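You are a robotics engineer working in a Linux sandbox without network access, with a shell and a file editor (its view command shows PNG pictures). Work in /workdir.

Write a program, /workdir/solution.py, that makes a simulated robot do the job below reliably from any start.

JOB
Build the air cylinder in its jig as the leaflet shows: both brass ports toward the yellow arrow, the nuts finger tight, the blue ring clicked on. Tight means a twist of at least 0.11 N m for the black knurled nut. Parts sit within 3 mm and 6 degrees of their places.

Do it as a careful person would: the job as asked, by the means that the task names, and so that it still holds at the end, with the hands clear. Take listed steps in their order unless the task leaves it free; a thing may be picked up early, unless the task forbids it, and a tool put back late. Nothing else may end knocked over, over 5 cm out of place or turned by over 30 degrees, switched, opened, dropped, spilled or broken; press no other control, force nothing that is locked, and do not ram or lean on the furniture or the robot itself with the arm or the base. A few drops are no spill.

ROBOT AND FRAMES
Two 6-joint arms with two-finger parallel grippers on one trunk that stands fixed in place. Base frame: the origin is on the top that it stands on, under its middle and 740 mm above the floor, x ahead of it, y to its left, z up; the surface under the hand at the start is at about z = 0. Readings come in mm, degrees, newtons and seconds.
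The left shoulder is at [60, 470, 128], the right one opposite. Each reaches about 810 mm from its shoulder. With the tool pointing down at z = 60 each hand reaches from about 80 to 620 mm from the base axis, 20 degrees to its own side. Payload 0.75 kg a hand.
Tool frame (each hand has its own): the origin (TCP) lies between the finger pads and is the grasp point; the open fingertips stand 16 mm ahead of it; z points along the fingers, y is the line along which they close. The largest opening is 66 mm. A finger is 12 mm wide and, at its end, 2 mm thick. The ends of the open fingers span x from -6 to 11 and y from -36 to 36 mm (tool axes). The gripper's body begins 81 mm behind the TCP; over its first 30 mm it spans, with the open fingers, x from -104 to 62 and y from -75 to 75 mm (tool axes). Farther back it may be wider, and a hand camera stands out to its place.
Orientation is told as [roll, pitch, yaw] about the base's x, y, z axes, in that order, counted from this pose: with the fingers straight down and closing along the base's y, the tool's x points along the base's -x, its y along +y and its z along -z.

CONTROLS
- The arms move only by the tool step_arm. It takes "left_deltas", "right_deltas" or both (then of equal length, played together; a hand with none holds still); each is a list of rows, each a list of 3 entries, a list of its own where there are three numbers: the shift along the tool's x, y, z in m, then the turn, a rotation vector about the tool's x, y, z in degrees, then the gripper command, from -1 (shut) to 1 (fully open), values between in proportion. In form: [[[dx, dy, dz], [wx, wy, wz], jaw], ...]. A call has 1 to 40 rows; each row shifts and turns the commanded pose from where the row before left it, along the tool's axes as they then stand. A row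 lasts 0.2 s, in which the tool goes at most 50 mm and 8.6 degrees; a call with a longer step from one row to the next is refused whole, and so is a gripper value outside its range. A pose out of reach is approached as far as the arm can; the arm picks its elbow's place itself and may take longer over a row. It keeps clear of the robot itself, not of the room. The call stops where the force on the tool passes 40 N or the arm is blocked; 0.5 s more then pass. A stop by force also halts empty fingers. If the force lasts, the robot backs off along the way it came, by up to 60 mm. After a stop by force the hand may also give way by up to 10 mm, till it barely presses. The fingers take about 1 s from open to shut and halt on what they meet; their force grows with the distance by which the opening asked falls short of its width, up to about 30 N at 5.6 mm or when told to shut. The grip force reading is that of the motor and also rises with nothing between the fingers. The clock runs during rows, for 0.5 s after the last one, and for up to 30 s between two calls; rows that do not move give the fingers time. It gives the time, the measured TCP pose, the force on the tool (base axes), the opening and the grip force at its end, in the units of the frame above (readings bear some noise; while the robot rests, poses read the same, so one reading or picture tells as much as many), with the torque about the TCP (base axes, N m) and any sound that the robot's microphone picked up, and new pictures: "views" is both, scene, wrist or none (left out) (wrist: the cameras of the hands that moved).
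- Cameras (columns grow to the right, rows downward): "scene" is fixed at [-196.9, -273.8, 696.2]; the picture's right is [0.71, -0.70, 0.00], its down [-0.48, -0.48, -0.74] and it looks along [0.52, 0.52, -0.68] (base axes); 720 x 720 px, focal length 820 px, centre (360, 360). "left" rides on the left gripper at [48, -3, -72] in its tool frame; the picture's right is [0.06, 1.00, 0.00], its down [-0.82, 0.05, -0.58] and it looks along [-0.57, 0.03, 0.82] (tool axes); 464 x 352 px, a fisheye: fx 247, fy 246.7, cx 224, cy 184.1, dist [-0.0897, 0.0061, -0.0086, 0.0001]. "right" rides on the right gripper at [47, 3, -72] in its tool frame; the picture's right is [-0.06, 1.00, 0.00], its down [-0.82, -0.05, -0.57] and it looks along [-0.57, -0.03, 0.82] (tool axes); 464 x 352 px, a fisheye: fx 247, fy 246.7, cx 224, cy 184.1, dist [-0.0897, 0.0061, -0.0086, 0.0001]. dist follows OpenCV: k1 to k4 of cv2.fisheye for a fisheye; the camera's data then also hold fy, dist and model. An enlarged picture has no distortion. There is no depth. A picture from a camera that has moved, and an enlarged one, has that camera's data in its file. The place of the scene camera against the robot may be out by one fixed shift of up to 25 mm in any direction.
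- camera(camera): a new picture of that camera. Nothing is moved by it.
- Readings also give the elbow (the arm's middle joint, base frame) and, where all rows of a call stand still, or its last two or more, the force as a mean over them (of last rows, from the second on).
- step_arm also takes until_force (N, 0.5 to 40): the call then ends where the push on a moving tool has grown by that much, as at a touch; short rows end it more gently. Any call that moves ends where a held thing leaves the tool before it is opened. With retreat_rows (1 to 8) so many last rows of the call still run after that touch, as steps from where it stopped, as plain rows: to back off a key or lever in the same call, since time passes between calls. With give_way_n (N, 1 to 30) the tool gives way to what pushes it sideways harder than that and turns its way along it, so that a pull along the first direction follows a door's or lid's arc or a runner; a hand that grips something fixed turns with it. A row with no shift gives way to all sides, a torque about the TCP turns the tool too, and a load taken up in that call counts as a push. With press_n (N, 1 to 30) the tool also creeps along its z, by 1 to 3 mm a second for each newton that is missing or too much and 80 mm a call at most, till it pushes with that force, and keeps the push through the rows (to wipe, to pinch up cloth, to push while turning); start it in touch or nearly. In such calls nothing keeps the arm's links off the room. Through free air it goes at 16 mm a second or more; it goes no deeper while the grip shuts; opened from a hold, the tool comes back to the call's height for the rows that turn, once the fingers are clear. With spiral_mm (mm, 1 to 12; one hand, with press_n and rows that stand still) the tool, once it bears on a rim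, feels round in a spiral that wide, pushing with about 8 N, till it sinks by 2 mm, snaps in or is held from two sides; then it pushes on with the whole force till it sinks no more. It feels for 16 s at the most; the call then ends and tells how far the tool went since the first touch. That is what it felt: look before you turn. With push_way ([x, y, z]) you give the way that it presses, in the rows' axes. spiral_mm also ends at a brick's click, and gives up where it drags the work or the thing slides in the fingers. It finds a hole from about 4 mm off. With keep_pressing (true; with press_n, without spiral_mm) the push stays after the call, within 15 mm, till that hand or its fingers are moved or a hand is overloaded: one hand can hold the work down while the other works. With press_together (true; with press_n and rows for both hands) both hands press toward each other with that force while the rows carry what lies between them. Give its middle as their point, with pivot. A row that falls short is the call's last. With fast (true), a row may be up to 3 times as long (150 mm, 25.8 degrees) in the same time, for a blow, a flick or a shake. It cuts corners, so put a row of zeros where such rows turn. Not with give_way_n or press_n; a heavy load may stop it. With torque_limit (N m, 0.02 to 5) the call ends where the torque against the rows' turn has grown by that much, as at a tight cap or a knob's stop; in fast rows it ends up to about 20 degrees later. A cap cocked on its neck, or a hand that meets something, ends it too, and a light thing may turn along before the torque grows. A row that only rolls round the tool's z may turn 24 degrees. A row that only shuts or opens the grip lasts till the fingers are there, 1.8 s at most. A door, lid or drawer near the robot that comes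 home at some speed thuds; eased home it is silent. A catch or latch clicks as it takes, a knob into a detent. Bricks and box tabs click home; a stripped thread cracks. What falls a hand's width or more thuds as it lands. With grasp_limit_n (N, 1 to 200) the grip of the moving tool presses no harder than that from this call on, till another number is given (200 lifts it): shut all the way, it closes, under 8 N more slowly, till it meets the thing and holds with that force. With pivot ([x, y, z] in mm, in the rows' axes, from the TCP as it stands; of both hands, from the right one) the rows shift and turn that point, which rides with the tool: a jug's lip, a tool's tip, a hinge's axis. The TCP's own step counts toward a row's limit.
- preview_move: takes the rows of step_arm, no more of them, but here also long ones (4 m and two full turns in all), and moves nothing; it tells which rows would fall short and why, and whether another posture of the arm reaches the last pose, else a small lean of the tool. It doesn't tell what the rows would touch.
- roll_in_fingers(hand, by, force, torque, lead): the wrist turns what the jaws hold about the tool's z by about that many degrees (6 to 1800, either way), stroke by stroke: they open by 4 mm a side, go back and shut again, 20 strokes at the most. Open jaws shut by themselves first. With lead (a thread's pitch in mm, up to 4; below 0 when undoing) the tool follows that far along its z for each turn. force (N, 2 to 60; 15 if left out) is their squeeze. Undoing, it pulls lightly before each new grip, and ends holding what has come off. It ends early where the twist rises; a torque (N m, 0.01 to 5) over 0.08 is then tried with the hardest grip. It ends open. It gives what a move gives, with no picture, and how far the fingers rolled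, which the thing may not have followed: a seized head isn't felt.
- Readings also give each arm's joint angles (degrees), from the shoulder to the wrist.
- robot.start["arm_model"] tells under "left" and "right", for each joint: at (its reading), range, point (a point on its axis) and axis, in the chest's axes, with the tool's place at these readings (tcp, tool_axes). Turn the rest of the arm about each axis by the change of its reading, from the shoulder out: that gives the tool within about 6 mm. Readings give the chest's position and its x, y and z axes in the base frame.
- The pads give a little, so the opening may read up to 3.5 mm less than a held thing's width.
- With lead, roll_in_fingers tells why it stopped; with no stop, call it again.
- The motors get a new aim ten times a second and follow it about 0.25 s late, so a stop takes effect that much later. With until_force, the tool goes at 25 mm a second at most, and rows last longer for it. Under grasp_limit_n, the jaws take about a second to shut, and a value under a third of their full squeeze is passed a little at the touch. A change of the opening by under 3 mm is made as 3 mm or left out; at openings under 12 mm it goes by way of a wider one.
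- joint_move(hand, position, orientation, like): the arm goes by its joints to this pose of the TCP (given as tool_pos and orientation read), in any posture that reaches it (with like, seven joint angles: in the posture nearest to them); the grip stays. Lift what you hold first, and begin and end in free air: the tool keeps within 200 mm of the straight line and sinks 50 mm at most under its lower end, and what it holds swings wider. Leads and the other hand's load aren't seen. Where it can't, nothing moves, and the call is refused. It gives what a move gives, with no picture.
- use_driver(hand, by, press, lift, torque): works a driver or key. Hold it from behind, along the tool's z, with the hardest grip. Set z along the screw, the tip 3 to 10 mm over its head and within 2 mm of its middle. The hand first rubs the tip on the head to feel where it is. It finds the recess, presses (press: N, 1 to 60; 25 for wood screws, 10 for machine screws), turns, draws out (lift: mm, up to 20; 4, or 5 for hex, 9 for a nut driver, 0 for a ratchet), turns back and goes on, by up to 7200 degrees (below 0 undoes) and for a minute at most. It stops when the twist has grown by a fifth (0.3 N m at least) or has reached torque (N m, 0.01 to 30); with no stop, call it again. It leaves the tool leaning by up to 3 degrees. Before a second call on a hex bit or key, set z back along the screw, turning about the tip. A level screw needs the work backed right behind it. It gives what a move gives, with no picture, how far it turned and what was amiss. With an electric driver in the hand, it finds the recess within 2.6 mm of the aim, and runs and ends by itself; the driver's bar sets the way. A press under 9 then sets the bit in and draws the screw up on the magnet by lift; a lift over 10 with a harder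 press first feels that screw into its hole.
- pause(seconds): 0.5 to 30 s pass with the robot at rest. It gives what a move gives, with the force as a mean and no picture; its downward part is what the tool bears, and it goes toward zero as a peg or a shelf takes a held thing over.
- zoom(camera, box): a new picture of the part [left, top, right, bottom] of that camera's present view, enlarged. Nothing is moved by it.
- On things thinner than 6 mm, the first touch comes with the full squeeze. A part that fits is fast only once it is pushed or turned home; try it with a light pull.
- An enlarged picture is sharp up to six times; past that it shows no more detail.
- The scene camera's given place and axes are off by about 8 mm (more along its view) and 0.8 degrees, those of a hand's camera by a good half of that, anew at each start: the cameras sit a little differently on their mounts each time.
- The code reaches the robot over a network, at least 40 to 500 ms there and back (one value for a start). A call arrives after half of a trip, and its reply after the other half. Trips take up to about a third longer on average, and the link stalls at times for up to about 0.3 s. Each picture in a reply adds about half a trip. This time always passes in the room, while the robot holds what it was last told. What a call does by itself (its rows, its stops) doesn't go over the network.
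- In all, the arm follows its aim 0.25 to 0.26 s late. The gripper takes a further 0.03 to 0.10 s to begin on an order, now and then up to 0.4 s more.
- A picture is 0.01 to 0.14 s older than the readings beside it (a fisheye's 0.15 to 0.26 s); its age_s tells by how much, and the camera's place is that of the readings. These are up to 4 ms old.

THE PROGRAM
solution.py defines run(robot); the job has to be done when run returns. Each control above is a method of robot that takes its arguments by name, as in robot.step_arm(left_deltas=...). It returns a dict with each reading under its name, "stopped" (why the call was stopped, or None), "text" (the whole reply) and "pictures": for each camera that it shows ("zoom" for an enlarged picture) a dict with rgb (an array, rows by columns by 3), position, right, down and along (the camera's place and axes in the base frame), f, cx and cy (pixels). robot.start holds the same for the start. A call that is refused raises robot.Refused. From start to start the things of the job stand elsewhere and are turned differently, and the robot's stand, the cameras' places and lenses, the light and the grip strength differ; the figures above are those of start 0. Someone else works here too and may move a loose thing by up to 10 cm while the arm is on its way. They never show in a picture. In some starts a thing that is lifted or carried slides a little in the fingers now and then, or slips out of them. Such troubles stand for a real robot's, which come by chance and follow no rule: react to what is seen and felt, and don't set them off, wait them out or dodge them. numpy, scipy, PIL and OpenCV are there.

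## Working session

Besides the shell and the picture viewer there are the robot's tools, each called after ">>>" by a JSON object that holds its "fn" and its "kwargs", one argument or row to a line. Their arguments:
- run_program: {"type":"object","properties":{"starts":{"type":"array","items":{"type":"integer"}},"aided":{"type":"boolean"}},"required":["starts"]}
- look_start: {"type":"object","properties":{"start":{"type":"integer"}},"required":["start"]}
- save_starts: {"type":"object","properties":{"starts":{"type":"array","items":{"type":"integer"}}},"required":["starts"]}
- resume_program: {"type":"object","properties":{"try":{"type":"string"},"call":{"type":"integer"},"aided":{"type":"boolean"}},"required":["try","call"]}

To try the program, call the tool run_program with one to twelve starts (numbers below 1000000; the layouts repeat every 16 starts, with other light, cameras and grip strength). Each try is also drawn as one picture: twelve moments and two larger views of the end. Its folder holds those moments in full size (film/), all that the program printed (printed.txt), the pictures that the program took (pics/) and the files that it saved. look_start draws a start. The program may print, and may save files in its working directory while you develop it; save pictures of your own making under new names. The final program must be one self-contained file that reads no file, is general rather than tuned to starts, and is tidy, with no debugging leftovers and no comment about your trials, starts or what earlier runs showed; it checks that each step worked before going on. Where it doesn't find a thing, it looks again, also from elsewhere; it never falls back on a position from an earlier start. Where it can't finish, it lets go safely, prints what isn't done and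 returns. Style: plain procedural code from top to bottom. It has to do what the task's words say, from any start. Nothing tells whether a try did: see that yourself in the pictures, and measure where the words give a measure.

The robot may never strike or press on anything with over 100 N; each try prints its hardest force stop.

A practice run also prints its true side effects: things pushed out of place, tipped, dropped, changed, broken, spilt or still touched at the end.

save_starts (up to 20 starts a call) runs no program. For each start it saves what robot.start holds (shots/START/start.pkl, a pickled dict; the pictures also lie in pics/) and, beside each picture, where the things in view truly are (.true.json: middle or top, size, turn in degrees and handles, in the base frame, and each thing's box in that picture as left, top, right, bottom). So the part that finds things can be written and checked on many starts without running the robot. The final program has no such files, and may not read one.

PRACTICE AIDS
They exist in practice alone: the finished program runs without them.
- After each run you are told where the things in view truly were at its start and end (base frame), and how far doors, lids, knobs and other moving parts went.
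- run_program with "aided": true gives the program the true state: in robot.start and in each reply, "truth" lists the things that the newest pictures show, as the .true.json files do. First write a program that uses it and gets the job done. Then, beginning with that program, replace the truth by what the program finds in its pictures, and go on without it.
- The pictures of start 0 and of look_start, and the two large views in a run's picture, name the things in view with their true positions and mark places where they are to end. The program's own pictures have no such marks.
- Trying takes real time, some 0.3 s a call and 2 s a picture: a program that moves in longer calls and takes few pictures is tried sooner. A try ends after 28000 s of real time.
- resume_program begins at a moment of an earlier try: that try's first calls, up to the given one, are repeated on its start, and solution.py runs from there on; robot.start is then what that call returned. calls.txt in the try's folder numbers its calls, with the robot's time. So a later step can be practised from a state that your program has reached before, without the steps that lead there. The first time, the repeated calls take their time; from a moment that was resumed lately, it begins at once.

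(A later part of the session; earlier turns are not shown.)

```bash
cd /workdir && cat src/j_build.py src/k_finish.py
```

```text
# ---------------------------------------------------------------- putting the parts on

# Heights over the end cap's foot: where each part's foot ends, where it first comes to rest, and
# the narrow places that it passes on its way there, from the top down.
CAP_TOP = CAP_THICK + BARREL_LONG + CAP_THICK
SEAT = {"end cap": 0, "barrel": CAP_THICK, "piston": CAP_THICK + SPIGOT, "front cap": CAP_THICK + BARREL_LONG - SPIGOT,
        "nut": CAP_TOP, "ring": CAP_TOP + 3}
REST = dict(SEAT, nut=ROD_TOP - 2, ring=SEAT["ring"] + 1)
PISTON_TOP = SEAT["piston"] + PISTON_LONG
NARROWS = {"end cap": (8,), "barrel": (ROD_TOP, CAP_THICK + SPIGOT), "piston": (ROD_TOP, CAP_THICK + BARREL_LONG),
           "front cap": (PISTON_TOP, ROD_TOP - SPIGOT), "nut": (ROD_TOP,), "ring": (PISTON_TOP, PISTON_TOP - 20)}
STROKE = 71.4 * DEG     # as far as the fingers can roll beside the piston rod


def fitted(kind=None):
    return [part for part in WORLD["parts"] if part["state"] == "fitted" and kind in (None, part["kind"])]


def work_shape(but=None):
    """What has been built so far as one shape in the end cap's frame; at first, the jig."""
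    pieces = [(SHAPES[part["kind"]], raised(part["seat"], part["proud"])) for part in fitted() if part is not but]
    pieces = pieces or [(SHAPES["jig"], at(z=-PLATE_TOP))]

    def uprights(name):
        return [(*carry(pose, [*item[:2], 0])[:2], *item[2:-2], *(item[-2:] + pose[2, 3]))
                for solid, pose in pieces for item in solid[name]]

    return shape([moved(pose, solid["edges"]) for solid, pose in pieces], uprights("tubes"),
                 [planes @ inv(pose) for solid, pose in pieces for planes in solid["blocks"]], uprights("rounds"))


def sight_work(picture, work, height, part, place):
    """The work's pose as this picture shows it past the part at place, measured best at the given height."""
    solid = work_shape(part)
    others = [(SHAPES[loose["kind"]], loose["pose"]) for loose in WORLD["parts"] if loose["state"] == "loose"]
    others.append((SHAPES[part["kind"]], place))
    results = [fit(solid, guess, [picture], doubts(2.5, 2, .3, 1), others, 2.5, at(z=height))
               for guess in (work, seek(solid, work, picture, 6, 4, others=others))]
    pose, share, _ = results[int(results[1][1] > results[0][1] + .05)]
    change = offset(pose @ at(z=height), work @ at(z=height))  #dev
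    dev_print("   work", picture["id"], round(results[0][1], 2), round(results[1][1], 2), change[:3].round(2), (change[3:] / DEG).round(1))  #dev
    if share < .35:
        raise Trouble("the work cannot be made out")
    return pose


def work_picture(robot, hand, kind, place, work, height):
    """A picture of a part at place and of the work up to a height."""
    reach, top = (70, 60) if kind == "end cap" else (42, TALL[kind])
    return photograph(robot, hand, np.vstack([around(place, WIDE[kind] + 4, 0, top),
                                              around(work, reach, max(height - 50, 0), height)]))


def over(seat, height):
    return raised(seat, height - seat[2, 3])


def sight_held(robot, hand, part, work, height):
    """The work's pose as seen now, and how far the held part's foot is from a height over its seat."""
    picture = work_picture(robot, hand, part["kind"], tool_pose(hand) @ part["in hand"], work, height)
    sight_in_hand(picture, part, [(work_shape(), work)])
    held = picture["tool"] @ part["in hand"]
    work = sight_work(picture, work, height, part, held)
    miss = offset(held, work @ over(part["seat"], height))
    dev_print("  held", part["kind"], height, miss[:3].round(2), (miss[3:] / DEG).round(1), "Fz", ARM[hand]["push"])  #dev
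    return work, miss


def placed(part, work, height):
    """The tool's pose at which a held part's foot is at a height right over its seat."""
    return work @ over(part["seat"], height) @ inv(part["in hand"])


def hover(robot, hand, part, work, height, level):
    """Brings a held part's foot to a height over its seat, to within level mm; gives the work's pose."""
    glide(robot, hand, placed(part, work, height + 2.5), 6)
    for _ in range(3):
        work, miss = sight_held(robot, hand, part, work, height)
        if norm(miss[:2]) < level and -2.5 < miss[2] < 5 and norm(miss[3:]) < 1.5 * DEG:
            break
        if norm(miss[:2]) > 5 or abs(miss[2]) > 7 or norm(miss[3:]) > 2 * DEG:
            glide(robot, hand, placed(part, work, height + 1), 4)
        settle(robot, hand, placed(part, work, height + .5), .8 * level, 1.8, part["in hand"][:3, 3])
        if norm(miss[:2]) < 3 and norm(miss[3:]) < 3 * DEG:
            break
    return work


def sink(robot, hand, part, work):
    """Feels a held part through its last narrow place and down till it rests; gives the work's pose."""
    kind = part["kind"]
    height, rest = NARROWS[kind][-1], REST[kind] + 1.5
    for force in (6, 6, 8, 10, 12):
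        work = hover(robot, hand, part, work, height + 4, .8)
        foot = part["in hand"][:3, 3]
        through = work[2, 3] + max(height - 2.5, rest + 1.5)
        reached = press(robot, hand, placed(part, work, max(height - 4, rest)), 1, foot)
        if reached > through:
            reached = press(robot, hand, placed(part, work, height - 1), force, foot)
        if reached <= through:
            press(robot, hand, placed(part, work, rest), force, foot)
        work, miss = sight_held(robot, hand, part, work, REST[kind])
        if miss[2] < (3.5 if kind in ("piston", "ring") else 2.5):
            return work
        relax(robot, hand)
        height = REST[kind] + miss[2]
    raise Trouble(f"the {kind} is caught on its way down")


def touch_rod(robot, hand, nut, work):
    """Rests a held nut's face on its rod's tip, beside the hole.

    The touch tells how far off the nut is along the camera's view, which a picture tells badly.
    Gives the work's pose and the height at which the nut's foot has stopped.
    """
    aside, foot = at(y=4.5), nut["in hand"][:3, 3]
    settle(robot, hand, placed(nut, work, ROD_TOP + 4) @ aside, 1.2, 2, foot)
    press(robot, hand, placed(nut, work, ROD_TOP + .5) @ aside, 5, foot)
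    work, miss = sight_held(robot, hand, nut, work, ROD_TOP)
    tool = tool_pose(hand)
    held = tool @ nut["in hand"]
    view = held[:3, 3] - (tool @ camera_seat(hand))[:3, 3]
    nut["in hand"] = inv(tool) @ at(*(-np.clip(miss[2], -3, 3) * view / view[2])) @ held
    return work, carry(tool, nut["in hand"][:3, 3])[2]


def roll(robot, hand, nut, *angles):
    """Rolls a held nut about its own axis, and keeps the push on it."""
    start, axis = ARM[hand]["command"], at(*nut["in hand"][:3, 3])
    command(robot, hand, [start @ axis @ turn(2, angle) @ inv(axis) for angle in angles])


def start_nut(robot, hand, nut, work):
    """Sets a held nut down till the rod's tip is in its hole, and starts its thread; gives the work's pose.

    A nut that has missed is turned back before it is lifted, in case the thread has caught.
    """
    for _ in range(4):
        work = hover(robot, hand, nut, work, ROD_TOP + 4, 3)
        work, beside = touch_rod(robot, hand, nut, work)
        foot = nut["in hand"][:3, 3]
        glide(robot, hand, raised(tool_pose(hand), 5), 2)
        for _ in range(2):
            settle(robot, hand, placed(nut, work, ROD_TOP + 4), .6, 1.5, foot)
            drop = beside - press(robot, hand, placed(nut, work, ROD_TOP + .5), 5, foot)
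            dev_print("  nut drop", round(drop, 2))  #dev
            if 1.3 < drop < 4:
                roll(robot, hand, nut, -STROKE / 2, STROKE / 2)
                return work
            roll(robot, hand, nut, -STROKE / 2)
            glide(robot, hand, raised(tool_pose(hand), 8), 2)
            glide(robot, hand, placed(nut, work, ROD_TOP + 6), 2)
    raise Trouble("a nut does not find its rod")


def insert(robot, hand, part):
    """Carries a held part over the work and down till it rests; gives the work's pose."""
    kind, work = part["kind"], WORLD["work"]
    DEV["tag"] = "insert " + kind  #dev
    travel(robot, hand, placed(part, work, NARROWS[kind][0] + 16), 25)
    work = sight_held(robot, hand, part, work, NARROWS[kind][0] + 16)[0]
    for height in NARROWS[kind][:-1]:
        work = hover(robot, hand, part, work, height + 4, 1.6)
    return (start_nut if kind == "nut" else sink)(robot, hand, part, work)


def sight_fitted(robot, hand, part, work):
    """Measures how proud of its seat a part stands; gives the work's pose and whether the part shows there."""
    kind, solid = part["kind"], SHAPES[part["kind"]]
    place = raised(part["seat"], part["proud"])
    picture = work_picture(robot, hand, kind, work @ place, work, SEAT[kind])
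    work = sight_work(picture, work, SEAT[kind], part, work @ place)
    others, centred = [(work_shape(part), work)], kind in ("nut", "ring")
    shifts = grid([0], [0], np.arange(-1, 8, .5))
    pose = likeliest(solid, [work @ part["seat"]], shifts, [picture], .5, others)
    doubt = doubts(.45, 3, .5, 0) if centred else doubts(1, 3, 1.5, 2 * kind.endswith("cap"))
    pose, share, _ = fit(solid, pose, [picture], doubt, others, 1.5)
    miss, most = offset(inv(work) @ pose, part["seat"]), REST[kind] - SEAT[kind]
    dev_print("  fitted", kind, picture["id"], round(share, 2), miss[:3].round(2), (miss[3:] / DEG).round(1), dev_truth(kind, pose), dev_truth("front cap", pose) if centred else "")  #dev
    there = share > (.55 if centred else .35) and norm(miss[:2]) < 3.5 and miss[2] < most + 6 and tilt_of(pose) < 6 * DEG
    if there:
        part["proud"] = np.clip(miss[2], 0, most)
    return work, there


def on_seat(robot, part):
    """Whether a part shows on its seat, from one side or another."""
    hand, middle = part["hand"], carry(WORLD["work"] @ part["seat"], [0, 0, TALL[part["kind"]] / 2])
    for roll_by in (0, 80, -80):
        pose = vantage(hand, middle, PISTON_TOP + 65 - middle[2], roll_by)
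        if pose is not None:
            travel(robot, hand, pose)
            if sight_fitted(robot, hand, part, WORLD["work"])[1]:
                return True
    return False


def check_nut(robot, nut, work):
    """Looks, and in doubt feels, whether a nut is between the open fingers; gives the work's pose."""
    hand = nut["hand"]
    work, there = sight_fitted(robot, hand, nut, work)
    if not there:
        opening = ARM[hand]["opening"]
        set_jaws(robot, hand, 12)
        there = 13.3 < ARM[hand]["gap"] < 17
        dev_print("  felt", ARM[hand]["gap"])  #dev
        set_jaws(robot, hand, opening)
    if not there:
        lose(nut)
        raise Trouble("a nut is not on its rod")
    return work


def seats(kind):
    """The poses on the work that a part may take; the fingers must pass the rods and nuts there."""
    if kind == "nut":
        free = [rod for rod in RODS if all(norm(nut["seat"][:2, 3] - rod) > 5 for nut in fitted("nut"))]
        return [at(x, y, SEAT[kind], np.arctan2(y, x) + yaw) for x, y in free for yaw in (0, np.pi)]
    return turns(kind, at(z=SEAT[kind]))[::6 if kind == "ring" else 1]


def righting(kind):
    """The form that a fallen part takes next, and its present frame in the frame of that form."""
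    after = FALLEN[kind][3]
    return after, SHAPES[after].get("frame", np.eye(4)) @ inv(SHAPES[kind]["frame"])


def task(part):
    """What plan needs to know of a part's next way: goals, rise, leans and swing.

    A fallen part is set down again a quarter turn nearer to upright; any other goes to the work.
    A wide part must not lean so that it hides the work from the camera.
    """
    kind = part["kind"]
    if kind in FALLEN:
        after, change = righting(kind)
        goals = [spot @ turn(2, yaw * DEG) @ change
                 for spot in free_spots(after, standing(part), part["pose"])[:18:3] for yaw in range(0, 360, 45)]
        return goals, change[2, 3] + 25, (40, 45, 50), 0
    goals, height = [WORLD["work"] @ seat for seat in seats(kind)], PLATE_TOP + NARROWS[kind][0] + 20
    if kind == "nut":
        return goals, height, (0,), .6 * STROKE
    return goals, height, [lean for lean in LEANS if lean <= 0 or kind in ("end cap", "piston")], 0


def relay(robot, part):
    """Moves a part to a spot from which its next way is open."""
    hand, hold, part["pose"], spot = plan_relay(part, *task(part))
    dev_print("relay", part["kind"], hand, "lean", round(180 - tilt_of(hold) / DEG), spot[:2, 3])  #dev
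    pick_up(robot, hand, part, hold)
    set_down(robot, hand, part, spot)


def fetch(robot, part):
    """Picks a part up for its next way, from a handier spot if need be; gives the hand and the goal."""
    if not part["port"]:
        seek_port(robot, part)
    way = plan(part, part["pose"], *task(part))
    if way is None:
        relay(robot, part)
        way = plan(part, part["pose"], *task(part))
    if way is None:
        raise Trouble(f"no hand can bring the {part['kind']} to its place")
    hand, hold, part["pose"], goal = way
    dev_print("plan", part["kind"], hand, "lean", round(180 - tilt_of(hold) / DEG), "yaw", round(yaw_of(goal @ hold @ DOWN) / DEG))  #dev
    pick_up(robot, hand, part, hold)
    return hand, goal


def stand_up(robot, part):
    """Finds a part that is lost, and sets it on its foot again if it has fallen over."""
    if part["state"] == "lost":
        search(robot, part)
    while part["kind"] in FALLEN:
        hand, goal = fetch(robot, part)
        after, change = righting(part["kind"])
        part.update({"kind": after, "in hand": part["in hand"] @ inv(change), "port": after not in PORT_HEIGHT})
        set_down(robot, hand, part, goal @ inv(change))


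def put_on(robot, part):
    """Fetches a part and leaves it on the work; gives the work's pose."""
    kind = part["kind"]
    hand, goal = fetch(robot, part)
    part.update(hand=hand, seat=inv(WORLD["work"]) @ goal, proud=REST[kind] - SEAT[kind])
    work = insert(robot, hand, part)
    part.update(state="fitted", pose=WORLD["work"] @ raised(part["seat"], part["proud"]))
    let_go(robot, hand)
    DEV["tag"] = "check " + kind  #dev
    if kind == "nut":
        return check_nut(robot, part, work)
    rise(robot, hand)
    if not sight_fitted(robot, hand, part, work)[1] and not on_seat(robot, part):
        lose(part)
        raise Trouble(f"the {kind} is not in its place")
    return work
# ---------------------------------------------------------------- turning the nuts, clicking the ring

TIGHT, SEATED = .11, .045       # N m: the twist that is asked for, and one that only a seated nut gives
AROUND_NUT, ON_NUT = 23, 13     # openings: clear of a nut, and holding it lightly
NUT_PAD = at(3.8, 0, 9)         # the middle of the pads, where a hard grip does not squeeze a nut out
TIPS = at(4.6, 0, 16)           # the middle between the fingertips


def come_over(robot, part, opening):
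    """Brings the open fingers over a fitted part; gives the work's pose."""
    hand = part["hand"]
    make_way(robot, hand)
    set_jaws(robot, hand, opening)
    tool = over(part["seat"], PISTON_TOP + 8) @ DOWN @ inv(TIPS)
    travel(robot, hand, WORLD["work"] @ tool)
    work = sight_fitted(robot, hand, part, WORLD["work"])[0]
    settle(robot, hand, work @ tool, 1.8, 3)
    return work


def straddle(robot, nut, work, back, pad):
    """Sets the open fingers round a nut, turned back by an angle."""
    tool = work @ raised(nut["seat"], nut["proud"] + 11) @ turn(2, back) @ DOWN @ inv(pad)
    glide(robot, nut["hand"], tool, 5)
    settle(robot, nut["hand"], tool, 1, 1.5)


def spin(robot, nut, work, strokes):
    """Spins a nut down its thread with a light grip; gives the work's pose."""
    hand = nut["hand"]
    straddle(robot, nut, work, STROKE / 2, PAD)
    start = ARM[hand]["command"]
    end = start @ turn(2, STROKE)
    command(robot, hand, [start, end, end, start] * strokes, [ON_NUT, ON_NUT, AROUND_NUT, AROUND_NUT] * strokes)
    nut["proud"] = max(nut["proud"] - .15 * strokes, 0)
    return check_nut(robot, nut, work)


def run_down(robot, nut, work):
    """Spins a nut to just short of its seat, so that it does not tip the cap before the others are on."""
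    DEV["tag"] = "run down"  #dev
    for batch in range(7):
        work = spin(robot, nut, work, 9)
        if batch >= 3 and nut["proud"] < 3.2:
            break
    nut["pose"] = WORLD["work"] @ raised(nut["seat"], nut["proud"])
    rise(robot, nut["hand"])


def hard_stroke(robot, nut, work, opening):
    """Rolls the fingers on in small steps; gives the twists that the wrist reads."""
    hand, twists = nut["hand"], []
    straddle(robot, nut, work, 24 * DEG, NUT_PAD)
    set_jaws(robot, hand, opening)
    if not opening and not 12 < ARM[hand]["gap"] < 18:
        raise Trouble("the fingers did not close on a nut")
    for _ in range(6):
        command(robot, hand, [ARM[hand]["command"] @ NUT_PAD @ turn(2, 8 * DEG) @ inv(NUT_PAD)])
        twists.append(ARM[hand]["torque"])
    dev_print("   stroke", opening, twists, "gap", ARM[hand]["gap"], "grip", DEV["reply"][hand + "_grasp_force"])  #dev
    set_jaws(robot, hand, AROUND_NUT)
    return twists


def tighten(robot, nut):
    """Turns a nut with the hardest grip till three strokes have met the twist that is asked for."""
    DEV["tag"] = "tighten"  #dev
    work = come_over(robot, nut, AROUND_NUT + 3)
    friction = np.mean(hard_stroke(robot, nut, work, AROUND_NUT)[1:])
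    twist, met = 0, 0
    for _ in range(12):
        if twist < SEATED:
            work = spin(robot, nut, work, 4)
        twist = np.mean(sorted(hard_stroke(robot, nut, work, 0))[-3:]) - friction
        work = check_nut(robot, nut, work)
        met += twist >= TIGHT
        dev_print("  twist", round(twist, 3))  #dev
        if met == 3:
            break
    nut["done"] = met > 0
    rise(robot, nut["hand"])


def click_on(robot, ring):
    """Presses the ring with the fingertips till it has snapped down, or till even a firm push sinks it no more."""
    DEV["tag"] = "click"  #dev
    hold = at(z=TALL["ring"]) @ DOWN @ inv(TIPS)
    points, goals = np.vstack([finger_points(32), BODY]), [WORLD["work"] @ seat for seat in seats("ring")]
    ways = [(best_of(hand, hold, goals, PLATE_TOP + PISTON_TOP + 5, 0, points, standing(ring)), hand) for hand in HANDS]
    if not any(way for way, _ in ways):
        raise Trouble("no hand can press the ring")
    (_, goal), hand = max((way for way in ways if way[0]), key=lambda way: way[0][0])
    ring.update(hand=hand, seat=inv(WORLD["work"]) @ goal)
    touch = ring["seat"] @ hold
    work = come_over(robot, ring, 32)
    for force in (19, 22, 25):
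        glide(robot, hand, raised(work @ touch, 5), 5)
        work = sight_fitted(robot, hand, ring, work)[0]
        settle(robot, hand, raised(work @ touch, 4), .8, 1.5)
        set_jaws(robot, hand, 19)
        before, _, after = (press(robot, hand, work @ touch, push, TIPS[:3, 3]) for push in (5, force, 5))
        proud = after - (work @ touch @ TIPS)[2, 3]
        dev_print("  ring", round(before - after, 2), round(proud, 2))  #dev
        glide(robot, hand, raised(work @ touch, 4), 4)
        set_jaws(robot, hand, 32)
        work = sight_fitted(robot, hand, ring, work)[0]
        if not -6 < proud < 3:
            raise Trouble("the fingers did not bear on the ring")
        if .5 < before - after < 2:
            break
    ring["done"] = True
    rise(robot, hand)
```

```bash
cd /workdir && cat src/d_motion.py src/f_room.py src/dev_hooks.py; cat dev/truth.py | cut -c1-600
```

```text
# ---------------------------------------------------------------- moving the arms
# Each joint is a spring that droops under the arm's weight and sticks until its command leads it by
# about SLACK. Commands are therefore worked out joint by joint: a moving joint is led by its slack,
# and a brief shiver centres it.

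STIFFNESS = np.array([43, 265, 227, 10.4, 37, 10.4])    # N m a radian
DROOP = np.array([0, 1.5, .6, 0, 0, 0]) * DEG
SLACK = np.array([.26, .62, .5, .22, .17, .22]) * DEG
SHIVER = np.outer((1.5, -1.5, 1.4, -1.4, 1.2, -1.2, .7, 0), SLACK * [1, 1, -1, 1, 1, 1])
SIDEWAYS = np.array([1, 0, 0, 1, 0, 1], bool)           # the joints that take the tool out of the arm's plane
WIDEST = 66.0


def take_readings(reply, anew=()):
    """Notes a reply's readings; the hands in anew are now commanded to where they stand."""
    DEV["t"] = reply["time"]  #dev
    DEV["reply"] = reply  #dev
    for hand in HANDS:
        arm = ARM[hand]
        arm["q"], arm["gap"] = read_joints(reply, hand), reply[hand + "_finger_gap"]
        arm["push"], arm["torque"] = reply[hand + "_contact_force"][2], reply[hand + "_torque"][2]
        if hand in anew:
            arm["command"] = forward(hand, arm["q"])


def wake(robot):
    DEV["live"] = hasattr(robot, "zoom")  #dev
    WORLD.update(jig=None, wall=555.0, leaflet=np.full(len(TABLE_Y), 420.0), parts=[], retries=0,
                 clutter=np.full((len(TABLE_X), len(TABLE_Y)), 100.0))
    for hand in HANDS:
        lens = robot.start["pictures"][hand]
        seat = inv(read_pose(robot.start, hand)) @ camera_pose(lens)
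        seat[:3, 3] = 47.5, -3 if hand == "left" else 3, -72
        ARM[hand] = {"seat": seat, "flaws": np.zeros(len(FLAW_SIZE)), "opening": WIDEST, "held": None,
                     "bias": np.zeros(6), "lead": np.zeros(6), "aim": read_joints(robot.start, hand),
                     "lens": lens, "tint": top_tint(lens["rgb"])}
    take_readings(robot.start)
    for hand in HANDS:
        ARM[hand]["command"] = order(hand, ARM[hand]["q"])


def order(hand, q, extra=0.0):
    """The pose to command for the joints to come to q."""
    return forward(hand, q - DROOP * own_weight(q) + ARM[hand]["bias"] + extra)


def command(robot, hand, poses, openings=None):
    """Plays commanded poses, one a row, with an opening for each or with the present one."""
    arm, rows = ARM[hand], []
    for pose, opening in zip(poses, openings or itertools.repeat(arm["opening"])):
        step = offset(inv(arm["command"]) @ pose, np.eye(4)).round(9)
        most = 8.4 * DEG if step[:5].any() else 23.9 * DEG
        parts = int(max(norm(step[:3]) / 48, norm(step[3:]) / most)) + 1
        for k in range(parts):
            shift = nudge(step * k / parts)[:3, :3].T @ step[:3] / parts
            rows.append([(shift / 1000).tolist(), (step[3:] / parts / DEG).tolist(), 2 * opening / WIDEST - 1])
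        arm["command"], arm["opening"] = pose, opening
    for first in range(0, len(rows), 40):
        reply = robot.step_arm(**{hand + "_deltas": rows[first:first + 40]})
        take_readings(reply, [hand] if reply["stopped"] else [])
        dev_call(hand, reply, {})  #dev
        if reply["stopped"] or "out of reach" in reply["text"]:
            arm["lead"], arm["aim"] = np.zeros(6), arm["q"]
            if not reply["stopped"]:
                arm["command"] = order(hand, arm["q"])
                raise Trouble(f"the {hand} hand fell short of its aim")
            if hand == "left" and "upper arm" in reply["stopped"]:
                WORLD["wall"] = min(WORLD["wall"], elbow_side(hand, arm["q"]) - 15)
            raise Trouble(f"the {hand} hand was {reply['stopped']}")
        if arm["held"] and arm["gap"] < arm["held"]["gap"] - 6.5:
            raise Trouble(f"the {arm['held']['kind']} has left the fingers")


def way_to(hand, goal, pace, first=None):
    """Joint angles on the straight way to a true pose, pace mm or a like turn apart."""
    first, last = ARM[hand]["q"] if first is None else first, joints_for(hand, goal)
    if last is None:
        raise Trouble(f"the {hand} hand cannot reach that far")
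    start, end = true_pose(hand, first)[:3, 3], goal[:3, 3]
    spin = (last - first)[5] - (last - first)[0]
    count = int(max(norm(end - start) / pace, np.abs(np.r_[last - first, spin]).max() / (8 * DEG))) + 1
    joints = []
    for share in np.arange(1, count) / count:
        plain = first + share * (last - first)
        pose = true_pose(hand, plain)
        pose[:3, 3] = start + share * (end - start)
        q = joints_for(hand, pose)
        joints.append(plain if q is None else q)
    return joints + [last]


def follow(robot, hand, joints, ending=SHIVER):
    """Leads the arm through a list of joint angles, and ends with rows of offsets from the last."""
    arm, poses = ARM[hand], []
    last, lead = arm["q"], arm["lead"]
    for q in joints:
        lead = (lead + (q - last) / (.25 * DEG)).clip(-1, 1)
        poses.append(order(hand, q, lead * SLACK))
        last = q
    arm["lead"], arm["aim"] = lead * (ending is not SHIVER), last
    command(robot, hand, poses + [order(hand, last, extra) for extra in ending])


def glide(robot, hand, goal, pace=8.0):
    """Moves the tool straight to a true pose."""
    follow(robot, hand, way_to(hand, goal, pace))


def settle(robot, hand, goal, level, height=1.5, tip=(0, 0, 16)):
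    """Corrects the command till the point tip of the tool is that near its goal.

    The joints that move the tool in the arm's plane, or those that move it sideways, are left
    alone once they are right.
    """
    arm, wanted = ARM[hand], joints_for(hand, goal)
    if wanted is None:
        raise Trouble(f"the {hand} hand cannot reach that far")
    for attempt in range(12):
        ease, outward = 1 + .07 * attempt, turn(2, wanted[0])[:3, :3]
        miss = (carry(tool_pose(hand), tip) - carry(goal, tip)) @ outward / [level, level, height] / ease
        askew = norm(offset(tool_pose(hand), goal)[3:]) > DEG * ease
        if norm(miss[:2]) < 1 and abs(miss[2]) < 1 and not askew:
            break
        off = np.where(SIDEWAYS, abs(miss[1]) > .7, abs(miss[0]) > .7 or abs(miss[2]) > 1) | askew | (attempt == 0)
        gain = 0 if arm["lead"].any() else .9 if attempt < 2 else .5
        arm["bias"] = (arm["bias"] + gain * off * (arm["aim"] - arm["q"])).clip(-4 * DEG, 4 * DEG)
        arm["lead"], arm["aim"] = np.zeros(6), wanted
        command(robot, hand, [order(hand, wanted, extra * off) for extra in SHIVER])
    dev_print("   settle", hand, attempt, (carry(tool_pose(hand), tip) - carry(goal, tip)).round(2))  #dev


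def press(robot, hand, goal, force, tip):
    """Lowers the tool toward a true pose and bears straight down on its point tip with about that force.

    The joints that bear no load shiver meanwhile, so that a chamfer can guide the tool.
    Gives the height at which the point has come to rest.
    """
    joints = way_to(hand, goal, 3)
    heights = [carry(forward(hand, joints[-1] + 1e-5 * unit), tip)[2] for unit in np.eye(7, 6)]
    levers = (heights[6] - np.array(heights[:6])) / 1e-5 / 1000
    bearing = np.abs(levers) > .1
    forces = np.r_[np.linspace(0, force, int(force / 3) + 2)[1:], np.full(len(SHIVER) - 2, force)]
    shivers = np.resize(SHIVER[:2], (len(forces), 6))
    shivers[-3:] = SHIVER[-3:]
    ending = np.outer(forces, levers / STIFFNESS) + np.where(bearing, np.sign(levers) * SLACK, shivers)
    follow(robot, hand, joints, ending)
    dev_print("   press", force, "F", DEV["reply"][hand + "_contact_force"], (carry(tool_pose(hand), tip) - carry(goal, tip)).round(2))  #dev
    return carry(tool_pose(hand), tip)[2]


def relax(robot, hand):
    """Takes the push off whatever the hand bears on."""
    arm = ARM[hand]
    arm["lead"], arm["aim"] = np.zeros(6), arm["q"]
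    command(robot, hand, [order(hand, arm["q"])])


def set_jaws(robot, hand, opening):
    command(robot, hand, [ARM[hand]["command"]] * 2, [opening] * 2)
# ---------------------------------------------------------------- keeping clear

ROOM = {"blocks": [], "rounds": [(0, 0, 0, 52, 0, 115), (-5, 0, 0, 30, 0, 2000)]
        + [(*SHOULDER[hand][:2], 0, radius, 0, top)
           for hand in HANDS for radius, top in ((114, 22), (94, 150), (76, 190))]}
LEAFLET_LEAN, LEAFLET_TOP, CLUTTER_TOP = .33, 275, 10
PARK = {"left": at(280, 430, 240, -np.pi / 2) @ DOWN, "right": at(260, -400, 240, np.pi / 2) @ DOWN}


def finger_points(gap):
    """Points on the fingers, in the tool frame."""
    points = []
    for up in np.r_[0:40:4, 40:95:8]:
        flare = min(up, 63)
        across = np.linspace(-1 - .35 * flare, 10 + .25 * flare, 4 + flare // 8)
        points += [[x, side * (gap / 2 + y), 16 - up] for x in across for side in (1, -1)
                   for y in (.09 * up, min(1.8 + .47 * up, 28))]
    return np.array(points)


BODY = np.vstack([grid(np.linspace(-26, 26, 6), np.linspace(-76, 76, 16), [-78]),
                  grid(np.linspace(32, 62, 4), [-10, 0, 10], [-66]),
                  grid(np.linspace(-112, -35, 8), np.linspace(-24, 24, 5), [-96, -140]),
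                  *[circle(45, z, 16)[:, :3] for z in range(-110, -240, -18)]])
UNDER_FOREARM = grid([35], np.arange(-30, 31, 15), np.arange(170, 310, 17))


def distance(points, solid):
    """How far the points stay from a shape, taken to reach down to the top; all in the shape's frame."""
    gaps = [np.maximum(np.hypot(points[:, 0] - x, points[:, 1] - y) - radius, points[:, 2] - top).min()
            for x, y, _, radius, _, top in solid["rounds"]]
    for planes in solid["blocks"]:
        planes = planes[planes[:, 2] > -.9]
        gaps.append((points @ planes[:, :3].T + planes[:, 3]).max(1).min())
    return min(gaps)


def standing(but=None):
    """The jig and the parts that no hand holds, as (shape, pose) pairs."""
    parts = [part for part in WORLD["parts"] if part is not but and part["state"] in ("loose", "fitted")]
    jig = [] if WORLD["jig"] is None else [(SHAPES["jig"], WORLD["jig"])]
    return jig + [(SHAPES[part["kind"]], part["pose"]) for part in parts]


def clearance(points, things):
    """How far the points stay from the room, the leaflet, low clutter and the (shape, pose) pairs."""
    gaps = [distance(points, ROOM)]
    beyond = np.interp(points[:, 1], TABLE_Y, WORLD["leaflet"]) + LEAFLET_LEAN * points[:, 2] - points[:, 0]
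    gaps.append(np.maximum(beyond, points[:, 2] - LEAFLET_TOP).min())
    low = points[points[:, 2] < CLUTTER_TOP + 20]
    if len(low):
        cells = ((low[:, :2] - TABLE[0, :2]) / 3).round().clip(0, [len(TABLE_X) - 1, len(TABLE_Y) - 1]).astype(int)
        gaps.append(np.maximum(WORLD["clutter"][cells[:, 0], cells[:, 1]], low[:, 2] - CLUTTER_TOP).min())
    middle, size = points[:, :2].mean(0), np.ptp(points[:, :2], axis=0).max()
    for solid, pose in things:
        if norm(pose[:2, 3] - middle) < size + 140:
            gaps.append(distance(carry(inv(pose), points), solid))
    return min(gaps)


def hand_points(hand):
    """Points on a gripper and on what it holds, in the tool frame."""
    points = [finger_points(ARM[hand]["gap"]), BODY]
    if ARM[hand]["held"]:
        part = ARM[hand]["held"]
        points.append(carry(part["in hand"], SHAPES[part["kind"]]["edges"][:, :3]))
    return np.vstack(points)


def arm_points(hand, q, points):
    """Where these points of the tool are at the joints q, and points under the forearm."""
    return np.vstack([carry(true_pose(hand, q), points), carry(elbow_pose(hand, q), UNDER_FOREARM)])


def highest(hand, pose, height):
    """The joints for pose, raised as near to that height as the arm gets."""
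    for lift in np.arange(max(height - pose[2, 3], 0), -10, -10).clip(0):
        q = joints_for(hand, raised(pose, lift))
        if q is not None:
            return q


def level_routes(hand, goal, pace):
    """Lists of poses that lead to a goal: straight, turning last, turning first, and round about."""
    start = tool_pose(hand)
    middle = (start[:2, 3] + goal[:2, 3]) / 2
    stations = [(None, goal), (goal[:2, 3], start), (start[:2, 3], goal)]
    for spot, like in stations + list(itertools.product((middle + [90, 0], middle + [0, 90], middle - [0, 90]),
                                                        (start, goal))):
        station = like if spot is None else at(*(spot - like[:2, 3])) @ like
        if joints_for(hand, station) is not None:
            joints = [ARM[hand]["q"]] + way_to(hand, station, pace)
            yield [true_pose(hand, q) for q in joints + ([] if spot is None else way_to(hand, goal, pace, joints[-1]))]


def travel(robot, hand, goal, pace=40.0, margin=22.0):
    """Goes up, across and down to a true pose, high enough to clear all that is known.

    An empty hand also stays above the tallest loose part, which may have been moved.
    """
    start, points, things = tool_pose(hand), hand_points(hand), standing()
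    lowest = min(start[2, 3], goal[2, 3])
    if not ARM[hand]["held"]:
        lowest = max([lowest] + [TALL[part["kind"]] + 35 for part in WORLD["parts"] if part["state"] != "fitted"])
    if joints_for(hand, goal) is None:
        raise Trouble(f"the {hand} hand cannot reach that far")
    ends = min(clearance(arm_points(hand, q, points), []) for q in (ARM[hand]["q"], joints_for(hand, goal)))
    routes = []
    for level in level_routes(hand, goal, pace):
        for height in np.arange(lowest, lowest + 260, 15):
            joints = [q for q in (highest(hand, pose, height) for pose in level) if q is not None]
            swept = [arm_points(hand, q, points) for q in joints]
            room = min(min(clearance(cloud, things), cloud[:, 2].min()) for cloud in swept)
            routes.append((min(room, margin) - height / 100 - len(joints) / 10, room, joints))
            if room >= margin:
                break
        if max(route[1] for route in routes) >= min(12, ends - 1):
            break
    _, room, joints = max(routes, key=lambda route: route[0])
    dev_print("   travel", hand, goal[:3, 3].round(), "top", true_pose(hand, joints[len(joints) // 2])[2, 3].round(), "room", round(room, 1), "routes", len(routes))  #dev
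    if room < min(0, ends - 1):
        raise Trouble(f"the {hand} hand has no free way")
    first, last = true_pose(hand, joints[0]), true_pose(hand, joints[-1])
    up = way_to(hand, first, pace / 2) if first[2, 3] > start[2, 3] + 3 else []
    down = way_to(hand, goal, pace / 2, joints[-1]) if last[2, 3] > goal[2, 3] + 3 else []
    follow(robot, hand, up + up[-1:] + joints[1:] + joints[-1:] + down)


def park(robot, hand):
    if norm(tool_pose(hand)[:3, 3] - PARK[hand][:3, 3]) > 40:
        travel(robot, hand, PARK[hand])


def make_way(robot, hand):
    """Takes the other hand out of the way."""
    park(robot, HANDS[1 - HANDS.index(hand)])


def unbend(robot, hand):
    """Leads an arm away from the straight elbow. It folds the right way only while the wrist sinks."""
    arm = ARM[hand]
    for _ in range(5):
        if arm["q"][2] > 35 * DEG:
            return
        bend = max(17 * DEG - arm["q"][2], 0)
        lift = max(185 + 270 * bend - tool_pose(hand)[2, 3], 0) / 540
        top = arm["q"] - [0, lift, 0, 0, 0, 0]
        follow(robot, hand, [*np.linspace(arm["q"], top, 4), *np.linspace(top, top + [0, 0, bend, 0, 0, 0], 6)], ())
        dev_print("unbend", (arm["q"] / DEG).round(1), tool_pose(hand)[:3, 3].round())  #dev
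        if arm["q"][2] > 14 * DEG:
            follow(robot, hand, np.linspace(arm["q"], arm["q"] + np.array([0, -22, 32, 0, -10, 0]) * DEG, 9), ())
            dev_print("unbend", (arm["q"] / DEG).round(1), tool_pose(hand)[:3, 3].round())  #dev
    raise Trouble(f"the {hand} elbow does not bend")


def vantage(hand, target, distance, roll=0.0, lean=0.0, bearing=0.0):
    """A tool pose that looks at a point, leaning outward as far as the reach calls for.

    roll and bearing (degrees) count from the direction in which the arm stretches; lean (degrees)
    tips the tool toward that bearing.
    """
    outward = np.arctan2(*(target - SHOULDER[hand])[1::-1])
    for more in (0, 10, 20, 30, 40, -10, -20):
        pose = (at(*target, outward) @ turn(1, -more * DEG) @ turn(2, bearing * DEG) @ turn(1, -lean * DEG)
                @ turn(2, (roll - bearing) * DEG) @ DOWN @ at(15, 0, -distance))
        if joints_for(hand, pose) is not None and pose[2, 3] > 170 and clearance(carry(pose, BODY), []) > 25:
            return pose
SHOTS, DEV = [], {}
np.set_printoptions(suppress=True, linewidth=200)
def dev_print(*a):
    line = f"[{DEV.get('t',0):.0f}] " + " ".join(str(x) for x in a)
    if DEV.get("live"): open("log.txt", "a").write(line + "\n")
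    elif not DEV.get("quiet"): print(line)
def dev_marks(pictures):
    for p in pictures:
        if "marks" in p and "id" in p and p["id"] < len(SHOTS): SHOTS[p["id"]].setdefault("marks", []).append(p.pop("marks"))
def dev_call(hand, reply, options):
    if reply["stopped"] or options or "out of reach" in reply["text"] or "heard" in reply["text"]:
        extra = [l for l in reply["text"].split("\n") if not l.startswith(("left_", "right_", "chest", "time"))]
        dev_print("   call", hand, options, "F", reply[hand + "_contact_force"], "gap", reply[hand + "_finger_gap"], tool_pose(hand)[:3, 3].round(1), " | ".join(extra))
def dev_save(extra=None):
    shots = [dict(s, rgb=cv2.imencode(".png", s["rgb"])[1]) for s in SHOTS]
    pickle.dump(dict(shots=shots, arm=ARM, world=globals().get("WORLD"), dev={k: v for k, v in DEV.items() if k != "reply"}, extra=extra), open("log.pkl", "wb"))
class Counted:
    def __init__(self, robot): self.robot, self.start, self.Refused = robot, robot.start, robot.Refused
    def __getattr__(self, name):
        f = getattr(self.robot, name)
        def call(**k):
            DEV["calls"] = DEV.get("calls", 0) + 1
            r = f(**k)
            if "truth" in r: DEV["truth"] = r["truth"]
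            return r
        return call
def dev_snap(name):
    pickle.dump((ARM, WORLD, SIGHTS, DEV.get("calls")), open(f"snap_{name}.pkl", "wb")); dev_print("SNAP", name, "call", DEV.get("calls"))
def dev_resume(path):
    arm, world, sights, calls = pickle.load(open(path, "rb")); ARM.update(arm); WORLD.update(world); SIGHTS[:] = sights; DEV.update(live=True, calls=calls)
TRUE_NAME = {"end cap": "tie-rod end cap", "barrel": "cylinder barrel", "piston": "piston", "front cap": "front cap", "nut": "black knurled nut", "ring": "blue wiper ring"}
def dev_truth(kind, pose):
    ts = [t for t in DEV.get("truth", []) if t["name"] == TRUE_NAME[kind]]
    t = min(ts, key=lambda t: norm(np.array(t["centre"][:2]) - pose[:2, 3]), default=None)
    return t and (*map(int, t["centre"]), int(t.get("yaw", 0)), t.get("tilt"))
def dev_all(robot):
    if "truth" not in robot.start: return
    r = robot.camera(camera="scene")
    dev_print("   TRUTH", [(t["name"].split()[-1], *map(int, t["centre"]), int(t.get("yaw") or 0), t.get("tilt")) for t in r["truth"] if t["name"] in TRUE_NAME.values()])
def dev_trouble(robot, trouble):
    dev_print("TROUBLE", DEV.get("tag"), "|", trouble, "| call", DEV.get("calls"))
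    dev_all(robot)
def dev_end(robot):
    dev_print("END", [p["kind"] for p in WORLD["parts"] if not p["done"]], "cpu", round(time.process_time()))
    dev_all(robot)
    dev_save(dict(ids=DEV.get("ids"), sights=SIGHTS, start=robot.start))
import json,re
NAMES={'tie-rod end cap':'end cap','cylinder barrel':'barrel','piston':'piston','front cap':'front cap','black knurled nut':'nut','blue wiper ring':'ring'}
LAY="""0 E(321,376) B(154,11) P(241,-60) F(366,-167) n(240,175)(406,-61)(361,196)(122,78) R(81,86); 1 E(251,333) B(322,112) P(323,-109) F(84,-119) n(340,61)(390,200)(271,79)(418,123) R(231,-195); 2 E(394,220) B(173,113) P(392,404) F(354,53) n(315,479)(240,-26)(452,390)(436,85) R(360,-72); 3 E(50,-95) B(146,-66) P(374,186) F(325,88) n(248,-60)(108,15)(368,274)(174,145) R(226,190); 4 E(239,139) B(101,36) P(92,228) F(314,-144) n(338,288)(374,287)(356,231)(321,328) R(148,-84); 5 E(305,418) B(426,3) P(245,-69) F(347,-116) n(319,112)(445,216)(133,258)(362,64) R(391,-199); 6 E(382,37) B(364,-134) P(2
def layout(s):
    v=[tuple(map(int,m)) for m in re.findall(r'\((-?\d+),(-?\d+)\)',LAY.split(';')[s%16])]
    return list(zip(['end cap','barrel','piston','front cap']+['nut']*4+['ring'],v))
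```

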